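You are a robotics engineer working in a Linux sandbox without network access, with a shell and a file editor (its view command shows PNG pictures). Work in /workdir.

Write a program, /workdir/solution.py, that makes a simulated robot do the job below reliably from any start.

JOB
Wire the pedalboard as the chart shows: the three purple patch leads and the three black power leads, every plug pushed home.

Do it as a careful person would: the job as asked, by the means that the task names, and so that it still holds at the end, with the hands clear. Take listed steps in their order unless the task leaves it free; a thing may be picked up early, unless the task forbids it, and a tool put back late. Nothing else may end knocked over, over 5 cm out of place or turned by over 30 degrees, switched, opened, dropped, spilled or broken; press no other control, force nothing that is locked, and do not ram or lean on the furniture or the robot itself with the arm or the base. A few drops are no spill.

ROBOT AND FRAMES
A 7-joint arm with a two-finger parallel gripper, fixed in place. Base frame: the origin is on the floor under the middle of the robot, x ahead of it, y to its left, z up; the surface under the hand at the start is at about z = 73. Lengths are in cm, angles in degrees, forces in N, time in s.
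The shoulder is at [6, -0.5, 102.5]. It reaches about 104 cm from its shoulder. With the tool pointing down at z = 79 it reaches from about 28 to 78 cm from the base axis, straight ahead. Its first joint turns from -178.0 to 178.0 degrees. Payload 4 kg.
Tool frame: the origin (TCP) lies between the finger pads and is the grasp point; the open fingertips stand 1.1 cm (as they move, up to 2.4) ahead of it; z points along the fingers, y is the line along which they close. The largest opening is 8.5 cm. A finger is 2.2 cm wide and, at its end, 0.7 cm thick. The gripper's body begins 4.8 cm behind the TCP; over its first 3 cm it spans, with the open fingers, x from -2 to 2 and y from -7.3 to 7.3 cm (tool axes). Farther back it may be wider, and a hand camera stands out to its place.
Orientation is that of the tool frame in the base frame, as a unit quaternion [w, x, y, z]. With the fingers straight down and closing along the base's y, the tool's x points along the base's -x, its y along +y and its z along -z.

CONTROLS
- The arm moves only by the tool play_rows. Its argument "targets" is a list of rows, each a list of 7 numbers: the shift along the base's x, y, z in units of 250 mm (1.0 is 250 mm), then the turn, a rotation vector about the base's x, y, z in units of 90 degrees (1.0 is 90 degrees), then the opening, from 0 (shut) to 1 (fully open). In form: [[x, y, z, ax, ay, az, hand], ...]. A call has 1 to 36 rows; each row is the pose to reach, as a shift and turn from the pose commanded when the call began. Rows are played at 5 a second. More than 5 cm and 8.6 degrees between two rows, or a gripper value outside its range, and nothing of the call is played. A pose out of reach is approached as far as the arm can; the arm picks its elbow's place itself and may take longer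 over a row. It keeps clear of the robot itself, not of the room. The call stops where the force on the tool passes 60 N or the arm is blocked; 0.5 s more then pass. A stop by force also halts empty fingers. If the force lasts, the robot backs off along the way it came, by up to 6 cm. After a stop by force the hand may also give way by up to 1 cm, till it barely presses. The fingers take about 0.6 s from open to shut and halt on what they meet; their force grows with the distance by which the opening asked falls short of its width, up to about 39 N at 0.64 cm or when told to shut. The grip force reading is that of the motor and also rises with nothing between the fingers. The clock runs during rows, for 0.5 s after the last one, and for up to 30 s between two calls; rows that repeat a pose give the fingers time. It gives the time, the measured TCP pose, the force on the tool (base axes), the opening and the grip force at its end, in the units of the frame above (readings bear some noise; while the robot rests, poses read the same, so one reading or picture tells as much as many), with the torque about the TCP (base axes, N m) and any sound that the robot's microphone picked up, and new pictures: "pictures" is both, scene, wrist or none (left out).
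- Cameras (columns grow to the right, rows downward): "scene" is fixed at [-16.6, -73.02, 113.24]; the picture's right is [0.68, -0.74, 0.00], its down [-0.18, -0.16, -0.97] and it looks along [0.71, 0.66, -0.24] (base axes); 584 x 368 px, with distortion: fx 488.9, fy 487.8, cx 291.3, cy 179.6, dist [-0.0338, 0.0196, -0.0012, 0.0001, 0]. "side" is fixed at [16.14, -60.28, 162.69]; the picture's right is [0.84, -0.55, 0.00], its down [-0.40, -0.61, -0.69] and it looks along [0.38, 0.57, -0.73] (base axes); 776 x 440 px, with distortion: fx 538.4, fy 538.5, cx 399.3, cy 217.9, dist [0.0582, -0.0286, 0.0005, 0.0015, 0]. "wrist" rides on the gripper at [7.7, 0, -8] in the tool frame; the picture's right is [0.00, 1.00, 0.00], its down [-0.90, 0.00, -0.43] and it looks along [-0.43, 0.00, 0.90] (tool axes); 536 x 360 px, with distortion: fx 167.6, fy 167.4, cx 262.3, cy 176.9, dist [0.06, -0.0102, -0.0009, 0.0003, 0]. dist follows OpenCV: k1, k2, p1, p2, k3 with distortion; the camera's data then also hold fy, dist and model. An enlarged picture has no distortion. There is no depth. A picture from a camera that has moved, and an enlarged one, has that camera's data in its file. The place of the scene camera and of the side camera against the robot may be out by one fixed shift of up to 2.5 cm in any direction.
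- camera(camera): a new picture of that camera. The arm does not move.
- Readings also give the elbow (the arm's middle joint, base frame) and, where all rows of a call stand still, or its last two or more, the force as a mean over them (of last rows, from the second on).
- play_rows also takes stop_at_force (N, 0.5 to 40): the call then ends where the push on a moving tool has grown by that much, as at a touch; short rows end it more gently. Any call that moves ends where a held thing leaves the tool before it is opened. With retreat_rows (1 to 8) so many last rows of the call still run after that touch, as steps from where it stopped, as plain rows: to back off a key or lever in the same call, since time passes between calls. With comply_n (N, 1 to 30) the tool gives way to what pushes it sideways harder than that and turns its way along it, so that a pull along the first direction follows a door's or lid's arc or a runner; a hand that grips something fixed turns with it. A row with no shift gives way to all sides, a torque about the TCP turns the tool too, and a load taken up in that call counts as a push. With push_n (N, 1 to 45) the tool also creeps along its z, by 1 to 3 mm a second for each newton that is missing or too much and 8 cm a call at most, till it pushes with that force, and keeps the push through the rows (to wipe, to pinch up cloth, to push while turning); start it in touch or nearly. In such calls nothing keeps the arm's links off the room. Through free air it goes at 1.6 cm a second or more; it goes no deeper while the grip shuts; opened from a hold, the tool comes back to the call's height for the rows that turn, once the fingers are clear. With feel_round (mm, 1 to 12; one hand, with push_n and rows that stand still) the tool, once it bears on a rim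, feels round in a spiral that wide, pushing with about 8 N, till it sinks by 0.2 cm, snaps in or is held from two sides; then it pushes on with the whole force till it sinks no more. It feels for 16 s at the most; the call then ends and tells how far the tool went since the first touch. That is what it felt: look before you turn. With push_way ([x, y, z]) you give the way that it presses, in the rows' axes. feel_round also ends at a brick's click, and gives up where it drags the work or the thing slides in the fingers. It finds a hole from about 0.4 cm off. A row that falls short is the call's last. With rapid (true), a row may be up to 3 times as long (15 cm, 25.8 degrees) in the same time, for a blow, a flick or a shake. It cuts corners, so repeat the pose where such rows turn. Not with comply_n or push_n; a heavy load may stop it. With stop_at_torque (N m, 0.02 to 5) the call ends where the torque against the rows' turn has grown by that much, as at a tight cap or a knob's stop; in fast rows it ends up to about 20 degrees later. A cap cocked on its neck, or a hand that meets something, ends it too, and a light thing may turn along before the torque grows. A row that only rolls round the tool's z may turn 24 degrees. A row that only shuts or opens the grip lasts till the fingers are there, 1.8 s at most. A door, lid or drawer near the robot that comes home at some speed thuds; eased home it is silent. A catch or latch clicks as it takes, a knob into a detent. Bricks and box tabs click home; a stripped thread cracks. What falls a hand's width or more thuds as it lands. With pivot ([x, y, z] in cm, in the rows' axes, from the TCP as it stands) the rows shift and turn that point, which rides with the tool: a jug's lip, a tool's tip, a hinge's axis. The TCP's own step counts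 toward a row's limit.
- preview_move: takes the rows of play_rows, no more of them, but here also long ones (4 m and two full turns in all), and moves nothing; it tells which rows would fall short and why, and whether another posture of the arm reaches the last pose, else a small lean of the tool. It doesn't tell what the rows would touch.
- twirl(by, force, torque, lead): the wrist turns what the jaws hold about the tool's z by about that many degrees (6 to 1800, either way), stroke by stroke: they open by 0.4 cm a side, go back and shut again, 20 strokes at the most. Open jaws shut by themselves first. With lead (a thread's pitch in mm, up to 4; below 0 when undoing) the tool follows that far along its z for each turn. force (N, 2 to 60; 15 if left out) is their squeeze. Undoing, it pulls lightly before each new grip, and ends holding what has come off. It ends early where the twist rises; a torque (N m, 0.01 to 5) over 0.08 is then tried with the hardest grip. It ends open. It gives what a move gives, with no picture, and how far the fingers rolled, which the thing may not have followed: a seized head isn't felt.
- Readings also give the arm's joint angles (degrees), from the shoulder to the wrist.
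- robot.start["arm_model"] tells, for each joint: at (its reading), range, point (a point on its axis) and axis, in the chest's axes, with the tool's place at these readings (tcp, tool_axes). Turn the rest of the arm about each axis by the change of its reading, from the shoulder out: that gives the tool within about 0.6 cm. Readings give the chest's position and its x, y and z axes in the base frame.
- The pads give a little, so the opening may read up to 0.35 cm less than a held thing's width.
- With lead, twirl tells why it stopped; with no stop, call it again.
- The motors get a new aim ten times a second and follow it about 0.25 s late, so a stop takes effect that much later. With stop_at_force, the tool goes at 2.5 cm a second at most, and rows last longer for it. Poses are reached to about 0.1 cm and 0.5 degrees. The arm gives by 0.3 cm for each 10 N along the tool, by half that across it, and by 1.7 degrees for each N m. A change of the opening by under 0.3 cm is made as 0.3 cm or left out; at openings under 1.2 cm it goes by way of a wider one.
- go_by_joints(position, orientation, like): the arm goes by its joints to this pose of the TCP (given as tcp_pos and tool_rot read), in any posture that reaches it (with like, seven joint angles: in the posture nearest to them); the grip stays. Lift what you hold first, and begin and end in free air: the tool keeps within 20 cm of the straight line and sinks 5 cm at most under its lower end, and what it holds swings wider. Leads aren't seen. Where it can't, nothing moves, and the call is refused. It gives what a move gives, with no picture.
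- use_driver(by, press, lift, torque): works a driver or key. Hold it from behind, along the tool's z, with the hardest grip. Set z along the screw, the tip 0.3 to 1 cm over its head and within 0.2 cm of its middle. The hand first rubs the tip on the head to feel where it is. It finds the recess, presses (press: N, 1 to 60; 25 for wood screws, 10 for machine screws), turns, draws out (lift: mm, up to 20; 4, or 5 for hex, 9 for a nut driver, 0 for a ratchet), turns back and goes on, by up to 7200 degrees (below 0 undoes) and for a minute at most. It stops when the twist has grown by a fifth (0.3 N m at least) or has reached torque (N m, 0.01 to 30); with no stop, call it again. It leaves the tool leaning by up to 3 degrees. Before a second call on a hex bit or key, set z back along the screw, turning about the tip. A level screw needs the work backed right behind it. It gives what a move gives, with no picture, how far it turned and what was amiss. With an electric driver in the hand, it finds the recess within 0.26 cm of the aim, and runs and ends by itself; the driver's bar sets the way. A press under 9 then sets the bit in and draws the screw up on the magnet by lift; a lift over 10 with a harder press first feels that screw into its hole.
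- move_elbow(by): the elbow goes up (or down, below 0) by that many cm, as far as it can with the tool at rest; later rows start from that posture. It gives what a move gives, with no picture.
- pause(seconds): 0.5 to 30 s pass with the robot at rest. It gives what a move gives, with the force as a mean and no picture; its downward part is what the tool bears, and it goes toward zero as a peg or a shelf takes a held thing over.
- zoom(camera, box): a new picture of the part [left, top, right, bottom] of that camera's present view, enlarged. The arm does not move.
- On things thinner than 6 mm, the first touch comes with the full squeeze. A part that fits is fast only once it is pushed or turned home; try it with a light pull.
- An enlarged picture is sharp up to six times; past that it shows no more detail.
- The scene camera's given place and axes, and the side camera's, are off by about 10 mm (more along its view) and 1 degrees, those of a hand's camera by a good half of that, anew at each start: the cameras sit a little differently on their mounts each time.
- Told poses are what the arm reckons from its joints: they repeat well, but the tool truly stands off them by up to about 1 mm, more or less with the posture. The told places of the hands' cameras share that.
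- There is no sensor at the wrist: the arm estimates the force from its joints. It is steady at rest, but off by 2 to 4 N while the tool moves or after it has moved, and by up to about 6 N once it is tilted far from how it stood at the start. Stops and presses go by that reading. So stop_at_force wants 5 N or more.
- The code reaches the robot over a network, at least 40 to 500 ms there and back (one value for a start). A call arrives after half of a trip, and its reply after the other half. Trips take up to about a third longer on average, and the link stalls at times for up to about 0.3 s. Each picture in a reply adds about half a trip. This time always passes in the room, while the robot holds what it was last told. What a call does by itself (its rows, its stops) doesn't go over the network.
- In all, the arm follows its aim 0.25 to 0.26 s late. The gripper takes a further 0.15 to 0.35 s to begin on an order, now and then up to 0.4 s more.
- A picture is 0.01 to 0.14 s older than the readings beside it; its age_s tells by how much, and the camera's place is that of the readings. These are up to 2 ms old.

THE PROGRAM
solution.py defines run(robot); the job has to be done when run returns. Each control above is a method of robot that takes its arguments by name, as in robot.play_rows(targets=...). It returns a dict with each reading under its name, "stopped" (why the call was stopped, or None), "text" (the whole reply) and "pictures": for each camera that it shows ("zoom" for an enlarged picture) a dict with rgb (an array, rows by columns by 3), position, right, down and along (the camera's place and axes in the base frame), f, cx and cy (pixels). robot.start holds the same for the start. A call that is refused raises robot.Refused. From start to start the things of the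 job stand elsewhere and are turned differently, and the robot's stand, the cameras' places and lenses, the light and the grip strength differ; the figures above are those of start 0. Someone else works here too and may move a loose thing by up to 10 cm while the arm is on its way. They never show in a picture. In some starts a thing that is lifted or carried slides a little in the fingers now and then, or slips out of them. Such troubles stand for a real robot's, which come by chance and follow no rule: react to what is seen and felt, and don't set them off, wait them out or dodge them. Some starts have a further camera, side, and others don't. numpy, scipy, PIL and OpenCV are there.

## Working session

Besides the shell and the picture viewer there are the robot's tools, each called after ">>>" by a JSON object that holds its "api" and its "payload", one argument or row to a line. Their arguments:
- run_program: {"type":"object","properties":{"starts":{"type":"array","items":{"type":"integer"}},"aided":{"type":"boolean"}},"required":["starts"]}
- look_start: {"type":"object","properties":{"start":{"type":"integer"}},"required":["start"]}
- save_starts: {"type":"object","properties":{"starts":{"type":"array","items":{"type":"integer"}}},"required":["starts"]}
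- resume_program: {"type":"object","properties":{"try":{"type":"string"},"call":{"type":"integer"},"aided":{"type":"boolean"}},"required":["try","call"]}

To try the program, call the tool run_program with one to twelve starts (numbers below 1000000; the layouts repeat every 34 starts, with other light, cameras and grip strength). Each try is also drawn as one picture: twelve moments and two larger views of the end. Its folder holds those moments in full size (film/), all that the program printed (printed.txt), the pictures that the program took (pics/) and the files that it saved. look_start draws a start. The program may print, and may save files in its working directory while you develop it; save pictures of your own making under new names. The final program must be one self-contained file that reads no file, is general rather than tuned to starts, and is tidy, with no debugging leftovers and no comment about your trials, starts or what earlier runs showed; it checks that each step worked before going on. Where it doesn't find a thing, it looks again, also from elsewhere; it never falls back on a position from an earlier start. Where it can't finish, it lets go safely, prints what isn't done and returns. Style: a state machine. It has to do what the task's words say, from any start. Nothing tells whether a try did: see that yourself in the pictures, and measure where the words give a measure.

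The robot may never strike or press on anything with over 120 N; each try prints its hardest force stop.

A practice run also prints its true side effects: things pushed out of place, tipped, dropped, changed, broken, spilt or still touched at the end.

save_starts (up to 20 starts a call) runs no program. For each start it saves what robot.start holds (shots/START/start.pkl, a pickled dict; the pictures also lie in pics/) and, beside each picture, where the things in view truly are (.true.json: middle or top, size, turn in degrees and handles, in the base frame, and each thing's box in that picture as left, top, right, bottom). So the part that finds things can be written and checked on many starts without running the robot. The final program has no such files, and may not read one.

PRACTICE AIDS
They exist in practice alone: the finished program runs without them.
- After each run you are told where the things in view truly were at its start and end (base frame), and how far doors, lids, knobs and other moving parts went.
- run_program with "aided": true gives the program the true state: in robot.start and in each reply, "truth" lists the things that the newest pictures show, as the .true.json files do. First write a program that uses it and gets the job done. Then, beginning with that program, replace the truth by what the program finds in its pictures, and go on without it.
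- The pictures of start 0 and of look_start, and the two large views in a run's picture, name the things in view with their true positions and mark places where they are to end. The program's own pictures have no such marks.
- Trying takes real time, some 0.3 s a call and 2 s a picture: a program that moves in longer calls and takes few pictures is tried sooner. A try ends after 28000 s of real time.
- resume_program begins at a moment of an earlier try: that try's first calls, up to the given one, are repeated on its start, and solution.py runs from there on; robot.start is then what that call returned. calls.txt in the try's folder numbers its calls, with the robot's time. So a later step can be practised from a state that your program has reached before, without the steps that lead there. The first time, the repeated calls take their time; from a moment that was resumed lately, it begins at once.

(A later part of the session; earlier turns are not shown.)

>>> {"api": "run_program", "payload": {
  "starts": [4,8,9,12,13,14,15,16,17,18,19,20]
}}

```text
start 4: the program ran to its end; ended at 691 s after 400 calls; force stops 0; side effects: none; picture: runs/015_start4/film.png
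truly, at the start (base frame, cm): purple patch lead middle [34.1, 80.5, 73.3]; purple jack plug middle [42.0, 72.8, 73.6], turned -145.0 degrees; purple jack plug middle [38.6, 70.4, 73.6], turned -145.0 degrees; purple patch lead middle [17.6, 56.5, 74.5]; purple jack plug middle [23.8, 65.6, 74.8], turned -45.0 degrees; purple jack plug middle [26.7, 62.7, 74.8], turned -45.0 degrees; purple patch lead middle [20.8, 39.2, 74.5]; purple jack plug middle [30.0, 33.0, 74.8], turned -135.0 degrees; purple jack plug middle [27.0, 30.1, 74.8], turned -135.0 degrees; black power lead middle [47.9, 12.3, 74.5]; black power plug middle [38.4, 18.7, 74.8], turned 45.0 degrees; black power plug middle [41.4, 21.6, 74.8], turned 45.0 degrees; black power lead middle [83.2, 21.4, 73.3]; black power plug middle [76.8, 30.9, 73.6], turned 23.0 degrees; black power plug middle [80.6, 32.6, 73.6], turned 23.0 degrees; black power lead middle [65.0, 10.5, 74.5]
truly, at the end (base frame, cm): purple patch lead middle [22.7, 41.5, 76.5]; purple jack plug middle [28.1, 50.7, 78.5], turned -45.0 degrees; purple jack plug middle [31.6, 47.3, 78.5], turned -45.0 degrees; purple patch lead middle [45.4, 18.6, 76.8]; purple jack plug middle [51.4, 27.5, 78.5], turned -45.0 degrees; purple jack plug middle [54.4, 24.3, 78.5], turned -45.0 degrees; purple patch lead middle [34.7, 30.6, 76.4]; purple jack plug middle [36.0, 42.9, 78.5], turned -45.0 degrees; purple jack plug middle [46.9, 31.8, 78.5], turned -45.0 degrees; black power lead middle [36.1, 26.9, 76.4]; black power plug middle [38.8, 39.1, 78.5], turned -45.0 degrees; black power plug middle [48.7, 29.2, 78.5], turned -46.0 degrees; black power lead middle [31.4, 31.7, 76.8]; black power plug middle [33.3, 44.6, 78.4], turned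 141.0 degrees; black power plug middle [43.2, 34.7, 78.5], turned 137.0 degrees; black power lead middle [41.8, 22.6, 76.6]
[401 690s] All six leads are plugged in.

start 8: the program ran to its end; ended at 732 s after 440 calls; force stops 0; side effects: none; picture: runs/015_start8/film.png
truly, at the start (base frame, cm): purple patch lead middle [33.9, 73.5, 73.3]; purple jack plug middle [41.1, 65.2, 73.6], turned -150.0 degrees; purple jack plug middle [37.4, 63.1, 73.6], turned -150.0 degrees; purple patch lead middle [18.4, 51.0, 74.5]; purple jack plug middle [24.5, 60.2, 74.8], turned -45.0 degrees; purple jack plug middle [27.5, 57.2, 74.8], turned -45.0 degrees; purple patch lead middle [21.6, 33.7, 74.5]; purple jack plug middle [30.7, 27.6, 74.8], turned -135.0 degrees; purple jack plug middle [27.8, 24.6, 74.8], turned -135.0 degrees; black power lead middle [48.7, 6.9, 74.5]; black power plug middle [39.2, 13.3, 74.8], turned 45.0 degrees; black power plug middle [42.2, 16.2, 74.8], turned 45.0 degrees; black power lead middle [84.4, 15.0, 73.3]; black power plug middle [76.1, 22.9, 73.6], turned 35.0 degrees; black power plug middle [79.6, 25.3, 73.6], turned 35.0 degrees; black power lead middle [65.8, 5.1, 74.5]
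truly, at the end (base frame, cm): purple patch lead middle [23.4, 36.0, 76.5]; purple jack plug middle [28.8, 45.2, 78.5], turned -45.0 degrees; purple jack plug middle [32.4, 41.9, 78.5], turned -45.0 degrees; purple patch lead middle [46.3, 13.2, 76.7]; purple jack plug middle [52.2, 22.1, 78.5], turned -45.0 degrees; purple jack plug middle [55.4, 19.0, 78.5], turned -45.0 degrees; purple patch lead middle [35.6, 25.1, 76.3]; purple jack plug middle [36.8, 37.5, 78.5], turned -45.0 degrees; purple jack plug middle [47.8, 26.5, 78.5], turned -45.0 degrees; black power lead middle [37.1, 21.4, 76.2]; black power plug middle [39.6, 33.7, 78.5], turned -45.0 degrees; black power plug middle [49.5, 23.8, 78.5], turned -46.0 degrees; black power lead middle [32.4, 26.1, 76.4]; black power plug middle [34.1, 39.2, 78.5], turned -46.0 degrees; black power plug middle [44.0, 29.3, 78.5], turned -45.0 degrees; black power lead middle [42.7, 17.2, 76.5]
[441 732s] All six leads are plugged in.

start 9: the program ran to its end; ended at 1011 s after 560 calls; force stops 0; side effects: none; picture: runs/015_start9/film.png
truly, at the start (base frame, cm): purple patch lead middle [20.0, 77.8, 73.3]; purple jack plug middle [30.3, 73.8, 73.6], turned -123.0 degrees; purple jack plug middle [28.0, 70.3, 73.6], turned -123.0 degrees; purple patch lead middle [9.4, 58.2, 74.5]; purple jack plug middle [15.4, 67.4, 74.8], turned -45.0 degrees; purple jack plug middle [18.4, 64.5, 74.8], turned -44.0 degrees; purple patch lead middle [12.7, 40.9, 74.5]; purple jack plug middle [21.9, 34.9, 74.8], turned -135.0 degrees; purple jack plug middle [18.9, 31.9, 74.8], turned -134.0 degrees; black power lead middle [39.9, 14.2, 74.5]; black power plug middle [30.4, 20.6, 74.8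], turned 45.0 degrees; black power plug middle [33.4, 23.6, 74.8], turned 46.0 degrees; black power lead middle [76.2, 21.6, 73.3]; black power plug middle [70.0, 31.4, 73.6], turned 17.0 degrees; black power plug middle [74.0, 32.7, 73.6], turned 17.0 degrees; black power lead middle [57.1, 12.6, 74.5]
truly, at the end (base frame, cm): purple patch lead middle [14.6, 43.3, 76.5]; purple jack plug middle [20.0, 52.6, 78.5], turned -45.0 degrees; purple jack plug middle [23.5, 49.2, 78.5], turned -44.0 degrees; purple patch lead middle [37.5, 20.6, 76.7]; purple jack plug middle [43.4, 29.5, 78.5], turned -45.0 degrees; purple jack plug middle [46.5, 26.4, 78.5], turned -45.0 degrees; purple patch lead middle [26.7, 32.4, 76.4]; purple jack plug middle [27.8, 44.7, 78.5], turned -44.0 degrees; purple jack plug middle [39.0, 33.9, 78.5], turned -45.0 degrees; black power lead middle [28.2, 28.8, 76.4]; black power plug middle [30.7, 41.0, 78.5], turned -44.0 degrees; black power plug middle [40.7, 31.2, 78.5], turned -45.0 degrees; black power lead middle [23.1, 33.9, 76.8]; black power plug middle [25.2, 46.5, 78.5], turned -44.0 degrees; black power plug middle [35.2, 36.7, 78.5], turned 135.0 degrees; black power lead middle [33.9, 24.5, 76.6]
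[561 1010s] All six leads are plugged in.

start 12: the program ran to its end; ended at 656 s after 383 calls; force stops 0; side effects: none; picture: runs/015_start12/film.png
truly, at the start (base frame, cm): purple patch lead middle [69.4, 31.6, 73.3]; purple jack plug middle [69.0, 20.6, 73.6], turned 167.0 degrees; purple jack plug middle [64.9, 21.5, 73.6], turned 167.0 degrees; purple patch lead middle [43.1, 25.4, 74.5]; purple jack plug middle [53.9, 27.6, 74.8], turned -90.0 degrees; purple jack plug middle [53.9, 23.4, 74.8], turned -90.0 degrees; purple patch lead middle [33.1, 10.9, 74.5]; purple jack plug middle [35.2, 0.1, 74.8], turned -180.0 degrees; purple jack plug middle [31.0, 0.1, 74.8], turned -180.0 degrees; black power lead middle [33.2, -27.2, 74.5]; black power plug middle [31.1, -16.0, 74.8], turned 0.0 degrees; black power plug middle [35.3, -16.0, 74.8], turned 0.0 degrees; black power lead middle [65.3, -47.8, 73.3]; black power plug middle [65.9, -36.4, 73.6], turned -14.0 degrees; black power plug middle [69.9, -37.4, 73.6], turned -14.0 degrees; black power lead middle [44.1, -40.6, 74.5]
truly, at the end (base frame, cm): purple patch lead middle [36.0, 11.2, 76.5]; purple jack plug middle [46.5, 13.9, 78.5], turned -90.0 degrees; purple jack plug middle [46.4, 9.0, 78.5], turned -90.0 degrees; purple patch lead middle [36.0, -20.9, 76.7]; purple jack plug middle [46.5, -18.9, 78.5], turned -90.0 degrees; purple jack plug middle [46.4, -23.4, 78.5], turned -90.0 degrees; purple patch lead middle [36.9, -5.0, 76.4]; purple jack plug middle [46.4, 2.8, 78.5], turned -90.0 degrees; purple jack plug middle [46.5, -12.7, 78.5], turned -90.0 degrees; black power lead middle [35.3, -8.7, 76.2]; black power plug middle [45.8, -1.9, 78.5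], turned -90.0 degrees; black power plug middle [45.8, -15.8, 78.5], turned -91.0 degrees; black power lead middle [35.3, -1.6, 76.5]; black power plug middle [45.8, 5.9, 78.5], turned -89.0 degrees; black power plug middle [45.8, -8.0, 78.5], turned -90.0 degrees; black power lead middle [36.3, -15.7, 76.5]
[384 656s] All six leads are plugged in.

start 13: the program ran to its end; ended at 643 s after 384 calls; force stops 0; side effects: none; picture: runs/015_start13/film.png
truly, at the start (base frame, cm): purple patch lead middle [74.1, 42.0, 73.3]; purple jack plug middle [73.1, 31.1, 73.6], turned 163.0 degrees; purple jack plug middle [69.0, 32.3, 73.6], turned 163.0 degrees; purple patch lead middle [42.4, 36.3, 74.5]; purple jack plug middle [53.1, 38.7, 74.8], turned -89.0 degrees; purple jack plug middle [53.2, 34.5, 74.8], turned -89.0 degrees; purple patch lead middle [32.7, 21.6, 74.5]; purple jack plug middle [35.1, 10.9, 74.8], turned -179.0 degrees; purple jack plug middle [30.9, 10.8, 74.8], turned -179.0 degrees; black power lead middle [33.6, -16.5, 74.5]; black power plug middle [31.2, -5.4, 74.8], turned 1.0 degrees; black power plug middle [35.5, -5.3, 74.8], turned 1.0 degrees; black power lead middle [73.7, -36.7, 73.3]; black power plug middle [66.9, -27.6, 73.6], turned 26.0 degrees; black power plug middle [70.7, -25.7, 73.6], turned 26.0 degrees; black power lead middle [44.8, -29.7, 74.5]
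truly, at the end (base frame, cm): purple patch lead middle [35.6, 22.0, 76.5]; purple jack plug middle [46.0, 24.9, 78.5], turned -89.0 degrees; purple jack plug middle [46.1, 20.0, 78.5], turned -89.0 degrees; purple patch lead middle [36.3, -10.3, 76.7]; purple jack plug middle [46.7, -8.0, 78.5], turned -89.0 degrees; purple jack plug middle [46.9, -12.4, 78.5], turned -89.0 degrees; purple patch lead middle [36.9, 5.8, 76.4]; purple jack plug middle [46.3, 13.8, 78.5], turned -89.0 degrees; purple jack plug middle [46.6, -1.8, 78.5], turned -89.0 degrees; black power lead middle [35.4, 2.1, 76.2]; black power plug middle [45.7, 9.1, 78.5], turned -88.0 degrees; black power plug middle [46.0, -4.9, 78.5], turned -90.0 degrees; black power lead middle [35.1, 9.7, 76.6]; black power plug middle [45.5, 16.9, 78.5], turned -89.0 degrees; black power plug middle [45.8, 2.9, 78.5], turned -89.0 degrees; black power lead middle [36.5, -5.0, 76.5]
[385 643s] All six leads are plugged in.

start 14: the program ran to its end; ended at 1025 s after 569 calls; force stops 0; side effects: none; picture: runs/015_start14/film.png
truly, at the start (base frame, cm): purple patch lead middle [33.6, 81.6, 73.3]; purple jack plug middle [43.3, 76.4, 73.6], turned -129.0 degrees; purple jack plug middle [40.6, 73.1, 73.6], turned -129.0 degrees; purple patch lead middle [18.3, 57.0, 74.5]; purple jack plug middle [24.6, 66.1, 74.8], turned -46.0 degrees; purple jack plug middle [27.5, 63.1, 74.8], turned -46.0 degrees; purple patch lead middle [21.3, 39.6, 74.5]; purple jack plug middle [30.3, 33.4, 74.8], turned -136.0 degrees; purple jack plug middle [27.3, 30.5, 74.8], turned -136.0 degrees; black power lead middle [48.0, 12.4, 74.5]; black power plug middle [38.6, 18.9, 74.8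], turned 44.0 degrees; black power plug middle [41.6, 21.8, 74.8], turned 44.0 degrees; black power lead middle [90.5, 28.0, 73.3]; black power plug middle [80.7, 33.8, 73.6], turned 48.0 degrees; black power plug middle [83.5, 36.9, 73.6], turned 48.0 degrees; black power lead middle [65.1, 10.4, 74.5]
truly, at the end (base frame, cm): purple patch lead middle [23.3, 42.0, 76.5]; purple jack plug middle [28.8, 51.2, 78.5], turned -45.0 degrees; purple jack plug middle [32.2, 47.7, 78.5], turned -46.0 degrees; purple patch lead middle [45.7, 18.8, 76.8]; purple jack plug middle [51.8, 27.6, 78.5], turned -46.0 degrees; purple jack plug middle [54.8, 24.4, 78.5], turned -46.0 degrees; purple patch lead middle [35.1, 30.9, 76.4]; purple jack plug middle [36.5, 43.1, 78.5], turned -46.0 degrees; purple jack plug middle [47.4, 32.1, 78.5], turned -46.0 degrees; black power lead middle [36.5, 27.1, 76.3]; black power plug middle [39.3, 39.4, 78.5], turned -46.0 degrees; black power plug middle [49.1, 29.3, 78.5], turned -47.0 degrees; black power lead middle [31.2, 33.2, 77.1]; black power plug middle [43.6, 34.9, 78.5], turned -47.0 degrees; black power plug middle [33.9, 44.9, 78.5], turned -44.0 degrees; black power lead middle [42.1, 22.8, 76.6]
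[570 1025s] All six leads are plugged in.

start 15: the program ran to its end; ended at 702 s after 400 calls; force stops 0; side effects: none; picture: runs/015_start15/film.png
truly, at the start (base frame, cm): purple patch lead middle [20.6, 75.6, 73.3]; purple jack plug middle [31.3, 73.9, 73.6], turned -106.0 degrees; purple jack plug middle [30.2, 69.9, 73.6], turned -106.0 degrees; purple patch lead middle [11.5, 55.8, 74.5]; purple jack plug middle [17.6, 65.0, 74.8], turned -45.0 degrees; purple jack plug middle [20.6, 62.0, 74.8], turned -45.0 degrees; purple patch lead middle [14.7, 38.5, 74.5]; purple jack plug middle [23.9, 32.4, 74.8], turned -135.0 degrees; purple jack plug middle [21.0, 29.4, 74.8], turned -135.0 degrees; black power lead middle [41.9, 11.7, 74.5]; black power plug middle [32.4, 18.1, 74.8], turned 45.0 degrees; black power plug middle [35.4, 21.0, 74.8], turned 45.0 degrees; black power lead middle [73.8, 23.6, 73.3]; black power plug middle [65.9, 31.9, 73.6], turned 33.0 degrees; black power plug middle [69.4, 34.2, 73.6], turned 33.0 degrees; black power lead middle [59.0, 10.0, 74.5]
truly, at the end (base frame, cm): purple patch lead middle [16.2, 41.2, 76.5]; purple jack plug middle [22.0, 50.1, 78.5], turned -45.0 degrees; purple jack plug middle [25.5, 46.6, 78.5], turned -45.0 degrees; purple patch lead middle [39.3, 18.1, 76.7]; purple jack plug middle [45.4, 26.9, 78.5], turned -45.0 degrees; purple jack plug middle [48.5, 23.8, 78.5], turned -45.0 degrees; purple patch lead middle [28.7, 30.0, 76.4]; purple jack plug middle [29.9, 42.3, 78.5], turned -45.0 degrees; purple jack plug middle [41.0, 31.3, 78.5], turned -45.0 degrees; black power lead middle [30.3, 26.2, 76.2]; black power plug middle [32.8, 38.5, 78.5],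 turned -44.0 degrees; black power plug middle [42.7, 28.6, 78.5], turned -45.0 degrees; black power lead middle [24.9, 31.5, 76.6]; black power plug middle [27.2, 44.0, 78.5], turned -45.0 degrees; black power plug middle [37.2, 34.1, 78.5], turned -45.0 degrees; black power lead middle [35.8, 22.1, 76.6]
[401 702s] All six leads are plugged in.

start 16: the program ran to its end; ended at 797 s after 405 calls; force stops 0; side effects: none; picture: runs/015_start16/film.png
truly, at the start (base frame, cm): purple patch lead middle [36.2, 81.1, 73.3]; purple jack plug middle [43.4, 72.9, 73.6], turned -150.0 degrees; purple jack plug middle [39.8, 70.8, 73.6], turned -150.0 degrees; purple patch lead middle [15.7, 51.6, 74.5]; purple jack plug middle [21.8, 60.8, 74.8], turned -45.0 degrees; purple jack plug middle [24.8, 57.9, 74.8], turned -45.0 degrees; purple patch lead middle [18.9, 34.3, 74.5]; purple jack plug middle [28.1, 28.2, 74.8], turned -135.0 degrees; purple jack plug middle [25.2, 25.3, 74.8], turned -135.0 degrees; black power lead middle [46.1, 7.6, 74.5]; black power plug middle [36.6, 13.9, 74.8], turned 45.0 degrees; black power plug middle [39.6, 16.9, 74.8], turned 45.0 degrees; black power lead middle [81.8, 18.8, 73.3]; black power plug middle [72.6, 25.5, 73.6], turned 43.0 degrees; black power plug middle [75.6, 28.4, 73.6], turned 43.0 degrees; black power lead middle [63.3, 5.8, 74.5]
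truly, at the end (base frame, cm): purple patch lead middle [20.7, 36.7, 76.5]; purple jack plug middle [26.2, 45.9, 78.5], turned -45.0 degrees; purple jack plug middle [29.7, 42.5, 78.5], turned -45.0 degrees; purple patch lead middle [43.6, 13.9, 76.7]; purple jack plug middle [49.6, 22.8, 78.5], turned -45.0 degrees; purple jack plug middle [52.7, 19.7, 78.5], turned -45.0 degrees; purple patch lead middle [32.9, 25.8, 76.4]; purple jack plug middle [34.1, 38.2, 78.5], turned -45.0 degrees; purple jack plug middle [45.1, 27.1, 78.5], turned -45.0 degrees; black power lead middle [34.4, 22.2, 76.2]; black power plug middle [37.0, 34.4, 78.5], turned -45.0 degrees; black power plug middle [46.9, 24.5, 78.5], turned -46.0 degrees; black power lead middle [29.4, 27.0, 76.5]; black power plug middle [31.4, 39.8, 78.5], turned -45.0 degrees; black power plug middle [41.4, 30.0, 78.5], turned -45.0 degrees; black power lead middle [40.1, 17.9, 76.5]
[406 796s] All six leads are plugged in.

start 17: the program ran to its end; ended at 736 s after 427 calls; force stops 0; side effects: none; picture: runs/015_start17/film.png
truly, at the start (base frame, cm): purple patch lead middle [67.6, 46.7, 73.3]; purple jack plug middle [69.7, 35.9, 73.6], turned 180.0 degrees; purple jack plug middle [65.5, 35.9, 73.6], turned 180.0 degrees; purple patch lead middle [44.2, 34.1, 74.5]; purple jack plug middle [55.1, 36.1, 74.8], turned -91.0 degrees; purple jack plug middle [55.0, 31.9, 74.8], turned -91.0 degrees; purple patch lead middle [34.0, 19.8, 74.5]; purple jack plug middle [36.0, 9.0, 74.8], turned 179.0 degrees; purple jack plug middle [31.8, 9.0, 74.8], turned 179.0 degrees; black power lead middle [33.6, -18.3, 74.5]; black power plug middle [31.6, -7.1, 74.8], turned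 -1.0 degrees; black power plug middle [35.8, -7.2, 74.8], turned -1.0 degrees; black power lead middle [66.2, -33.0, 73.3]; black power plug middle [69.6, -22.2, 73.6], turned -28.0 degrees; black power plug middle [73.3, -24.1, 73.6], turned -28.0 degrees; black power lead middle [44.3, -31.9, 74.5]
truly, at the end (base frame, cm): purple patch lead middle [37.1, 19.9, 76.5]; purple jack plug middle [47.4, 22.7, 78.5], turned -91.0 degrees; purple jack plug middle [47.4, 17.7, 78.5], turned -91.0 degrees; purple patch lead middle [36.4, -12.1, 76.7]; purple jack plug middle [47.0, -10.3, 78.5], turned -91.0 degrees; purple jack plug middle [46.9, -14.7, 78.5], turned -91.0 degrees; purple patch lead middle [37.6, 3.8, 76.4]; purple jack plug middle [47.3, 11.5, 78.5], turned -91.0 degrees; purple jack plug middle [47.1, -4.1, 78.5], turned -91.0 degrees; black power lead middle [36.0, 0.1, 76.3]; black power plug middle [46.6, 6.8, 78.5], turned -91.0 degrees; black power plug middle [46.4, -7.1, 78.5], turned -91.0 degrees; black power lead middle [36.4, 8.2, 77.0]; black power plug middle [46.7, 14.6, 78.5], turned -95.0 degrees; black power plug middle [46.5, 0.7, 78.4], turned 88.0 degrees; black power lead middle [36.8, -6.8, 76.6]
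[428 736s] All six leads are plugged in.

start 18: the program ran to its end; ended at 778 s after 392 calls; force stops 0; side effects: none; picture: runs/015_start18/film.png
truly, at the start (base frame, cm): purple patch lead middle [67.2, 42.8, 73.3]; purple jack plug middle [68.6, 31.9, 73.6], turned 176.0 degrees; purple jack plug middle [64.4, 32.2, 73.6], turned 176.0 degrees; purple patch lead middle [43.4, 31.4, 74.5]; purple jack plug middle [54.2, 33.6, 74.8], turned -90.0 degrees; purple jack plug middle [54.3, 29.4, 74.8], turned -89.0 degrees; purple patch lead middle [33.6, 16.8, 74.5]; purple jack plug middle [35.8, 6.0, 74.8], turned -180.0 degrees; purple jack plug middle [31.6, 6.0, 74.8], turned -179.0 degrees; black power lead middle [34.0, -21.3, 74.5]; black power plug middle [31.8, -10.1, 74.8], turned 0.0 degrees; black power plug middle [36.0, -10.1, 74.8], turned 1.0 degrees; black power lead middle [69.8, -41.9, 73.3]; black power plug middle [68.3, -30.6, 73.6], turned -3.0 degrees; black power plug middle [72.5, -30.9, 73.6], turned -3.0 degrees; black power lead middle [45.0, -34.6, 74.5]
truly, at the end (base frame, cm): purple patch lead middle [36.6, 17.2, 76.5]; purple jack plug middle [47.0, 20.0, 78.5], turned -90.0 degrees; purple jack plug middle [46.9, 15.0, 78.5], turned -89.0 degrees; purple patch lead middle [36.7, -15.0, 76.7]; purple jack plug middle [47.3, -13.0, 78.5], turned -90.0 degrees; purple jack plug middle [47.2, -17.4, 78.5], turned -90.0 degrees; purple patch lead middle [37.6, 0.9, 76.4]; purple jack plug middle [47.1, 8.8, 78.5], turned -89.0 degrees; purple jack plug middle [47.2, -6.7, 78.5], turned -90.0 degrees; black power lead middle [36.0, -2.8, 76.3]; black power plug middle [46.4, 4.1, 78.5],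 turned -89.0 degrees; black power plug middle [46.6, -9.9, 78.5], turned -90.0 degrees; black power lead middle [36.3, 5.4, 77.1]; black power plug middle [46.3, 11.9, 78.5], turned -91.0 degrees; black power plug middle [46.5, -2.1, 78.5], turned 90.0 degrees; black power lead middle [37.0, -9.7, 76.6]
[393 778s] All six leads are plugged in.

start 19: the program ran to its end; ended at 734 s after 369 calls; force stops 0; side effects: none; picture: runs/015_start19/film.png
truly, at the start (base frame, cm): purple patch lead middle [64.9, 47.3, 73.3]; purple jack plug middle [69.8, 37.4, 73.6], turned -164.0 degrees; purple jack plug middle [65.8, 36.3, 73.6], turned -164.0 degrees; purple patch lead middle [42.7, 36.6, 74.5]; purple jack plug middle [53.5, 38.7, 74.8], turned -90.0 degrees; purple jack plug middle [53.5, 34.5, 74.8], turned -90.0 degrees; purple patch lead middle [32.6, 22.2, 74.5]; purple jack plug middle [34.7, 11.4, 74.8], turned 180.0 degrees; purple jack plug middle [30.5, 11.4, 74.8], turned 180.0 degrees; black power lead middle [32.5, -16.0, 74.5]; black power plug middle [30.4, -4.7, 74.8], turned 0.0 degrees; black power plug middle [34.6, -4.8, 74.8], turned 0.0 degrees; black power lead middle [70.8, -38.5, 73.3]; black power plug middle [65.1, -28.6, 73.6], turned 19.0 degrees; black power plug middle [69.1, -27.2, 73.6], turned 19.0 degrees; black power lead middle [43.3, -29.4, 74.5]
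truly, at the end (base frame, cm): purple patch lead middle [35.6, 22.4, 76.5]; purple jack plug middle [46.1, 25.1, 78.5], turned -90.0 degrees; purple jack plug middle [45.9, 20.2, 78.5], turned -90.0 degrees; purple patch lead middle [35.4, -9.5, 76.6]; purple jack plug middle [45.8, -7.8, 78.5], turned -90.0 degrees; purple jack plug middle [45.9, -12.2, 78.5], turned -90.0 degrees; purple patch lead middle [36.3, 6.2, 76.4]; purple jack plug middle [45.9, 14.0, 78.5], turned -90.0 degrees; purple jack plug middle [45.8, -1.6, 78.5], turned -91.0 degrees; black power lead middle [34.7, 2.6, 76.2]; black power plug middle [45.3, 9.3, 78.5], turned -90.0 degrees; black power plug middle [45.2, -4.7, 78.5], turned -91.0 degrees; black power lead middle [34.7, 10.2, 76.6]; black power plug middle [45.3, 17.1, 78.5], turned -90.0 degrees; black power plug middle [45.2, 3.1, 78.5], turned -90.0 degrees; black power lead middle [35.7, -4.4, 76.6]
[370 734s] All six leads are plugged in.

start 20: the program ran to its end; ended at 781 s after 401 calls; force stops 0; side effects: none; picture: runs/015_start20/film.png
truly, at the start (base frame, cm): purple patch lead middle [72.2, 35.5, 73.3]; purple jack plug middle [70.5, 24.6, 73.6], turned 160.0 degrees; purple jack plug middle [66.6, 26.0, 73.6], turned 160.0 degrees; purple patch lead middle [43.6, 22.7, 74.5]; purple jack plug middle [54.4, 24.8, 74.8], turned -90.0 degrees; purple jack plug middle [54.4, 20.6, 74.8], turned -90.0 degrees; purple patch lead middle [33.5, 8.2, 74.5]; purple jack plug middle [35.7, -2.6, 74.8], turned 180.0 degrees; purple jack plug middle [31.5, -2.6, 74.8], turned -180.0 degrees; black power lead middle [33.6, -29.9, 74.5]; black power plug middle [31.5, -18.7, 74.8], turned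 0.0 degrees; black power plug middle [35.7, -18.7, 74.8], turned 0.0 degrees; black power lead middle [78.3, -42.4, 73.3]; black power plug middle [71.8, -33.0, 73.6], turned 24.0 degrees; black power plug middle [75.6, -31.3, 73.6], turned 24.0 degrees; black power lead middle [44.4, -43.3, 74.5]
truly, at the end (base frame, cm): purple patch lead middle [36.6, 8.4, 76.4]; purple jack plug middle [47.0, 11.2, 78.5], turned -90.0 degrees; purple jack plug middle [47.0, 6.3, 78.5], turned -90.0 degrees; purple patch lead middle [36.4, -23.7, 76.7]; purple jack plug middle [47.0, -21.7, 78.5], turned -90.0 degrees; purple jack plug middle [46.9, -26.1, 78.5], turned -90.0 degrees; purple patch lead middle [37.4, -7.7, 76.4]; purple jack plug middle [47.0, 0.1, 78.5], turned -90.0 degrees; purple jack plug middle [46.9, -15.5, 78.5], turned -90.0 degrees; black power lead middle [35.7, -11.3, 76.3]; black power plug middle [46.3, -4.6, 78.5], turned -90.0 degrees; black power plug middle [46.3, -18.6, 78.5], turned -91.0 degrees; black power lead middle [36.1, -3.3, 77.1]; black power plug middle [46.3, -10.8, 78.5], turned -91.0 degrees; black power plug middle [46.3, 3.2, 78.5], turned 89.0 degrees; black power lead middle [36.7, -18.3, 76.5]
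[402 781s] All six leads are plugged in.
```

```bash
cd /workdir && ls && cat build.sh && cat tmp/odd.py && wc -l src/*.py solution.py
```

```text
__pycache__
build.sh
dev
pics
runs
shots
solution.py
src
start0
tmp
#!/bin/bash
cd /workdir
if [ "$1" = final ]; then cat src/[a-y]_*.py | grep -v '^ *say(' > solution.py; else cat src/[a-y]_*.py src/z_dev.py > solution.py; fi
python3 -m py_compile solution.py && wc -l solution.py
import sys,re,glob
for d in sorted(glob.glob('/workdir/runs/%s_start*'%sys.argv[1]),key=lambda s:int(s.split('start')[1])):
    if len(sys.argv)>2 and d.split('start')[1] not in sys.argv[2:]: continue
    out=[]; cur=''
    for l in open(d+'/notes.txt'):
        l=l.rstrip(); m=re.match(r'\[(\d+) (\d+)s\] +(.*)',l)
        if not m: out.append(l[:100]); continue
        c,t,x=m.groups(); odd=False
        if ' plug [' in x:
            cur=x.split(' plug')[0]; odd='PROPPED' in x or float(x.split('score ')[1].split()[0])<0.7
        elif x.startswith('in hand'):
            f,dd,y,s1,s2=map(float,re.findall(r'-?[\d.]+',x)[:5]); odd=abs(f)>0.3 or abs(dd)>0.13 or s1<0.35 or s2<0.75
        elif x.startswith('socket'): odd=max(abs(float(a)) for a in re.findall(r'-?[\d.]+',x))>0.3
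        elif x.startswith('seat'): o,s,q=map(float,x.split()[-3:]); odd=abs(o)>0.25 or abs(s)>0.25 or q<0.6
        elif x.startswith('grasp'): odd='False' in x or abs(float(x.split('short ')[1].split()[0]))>0.2
        elif x.startswith('press'): odd=float(x.split()[2])>17
        elif x.startswith('stop'): odd=False
        elif x.startswith(('row','All six')): odd=False
        elif x.startswith('chart'): odd=len(x.split('plugs')[1].split())!=12
        elif x.startswith('REFUSED go_by'): x='REF'; odd=True
        elif x.startswith('!!'): x='!! '+re.sub(r'out of reach, approached as far as the arm can: |\(1 is at the shoulder\)|None ','',x[3:])[:70]; odd=True
        else: odd=True
        if x=='MISS': x+=' '+cur
        if odd: out.append('c%s %s'%(c,re.sub(r' +',' ',x)))
    print('==',d.split('/')[-1],' | '.join(out))
    42 src/a_head.py
   270 src/b_geo.py
   208 src/c_plug.py
   142 src/d_arm.py
   159 src/e_bench.py
   554 src/f_job.py
    34 src/z_dev.py
  1409 solution.py
  2818 total
```

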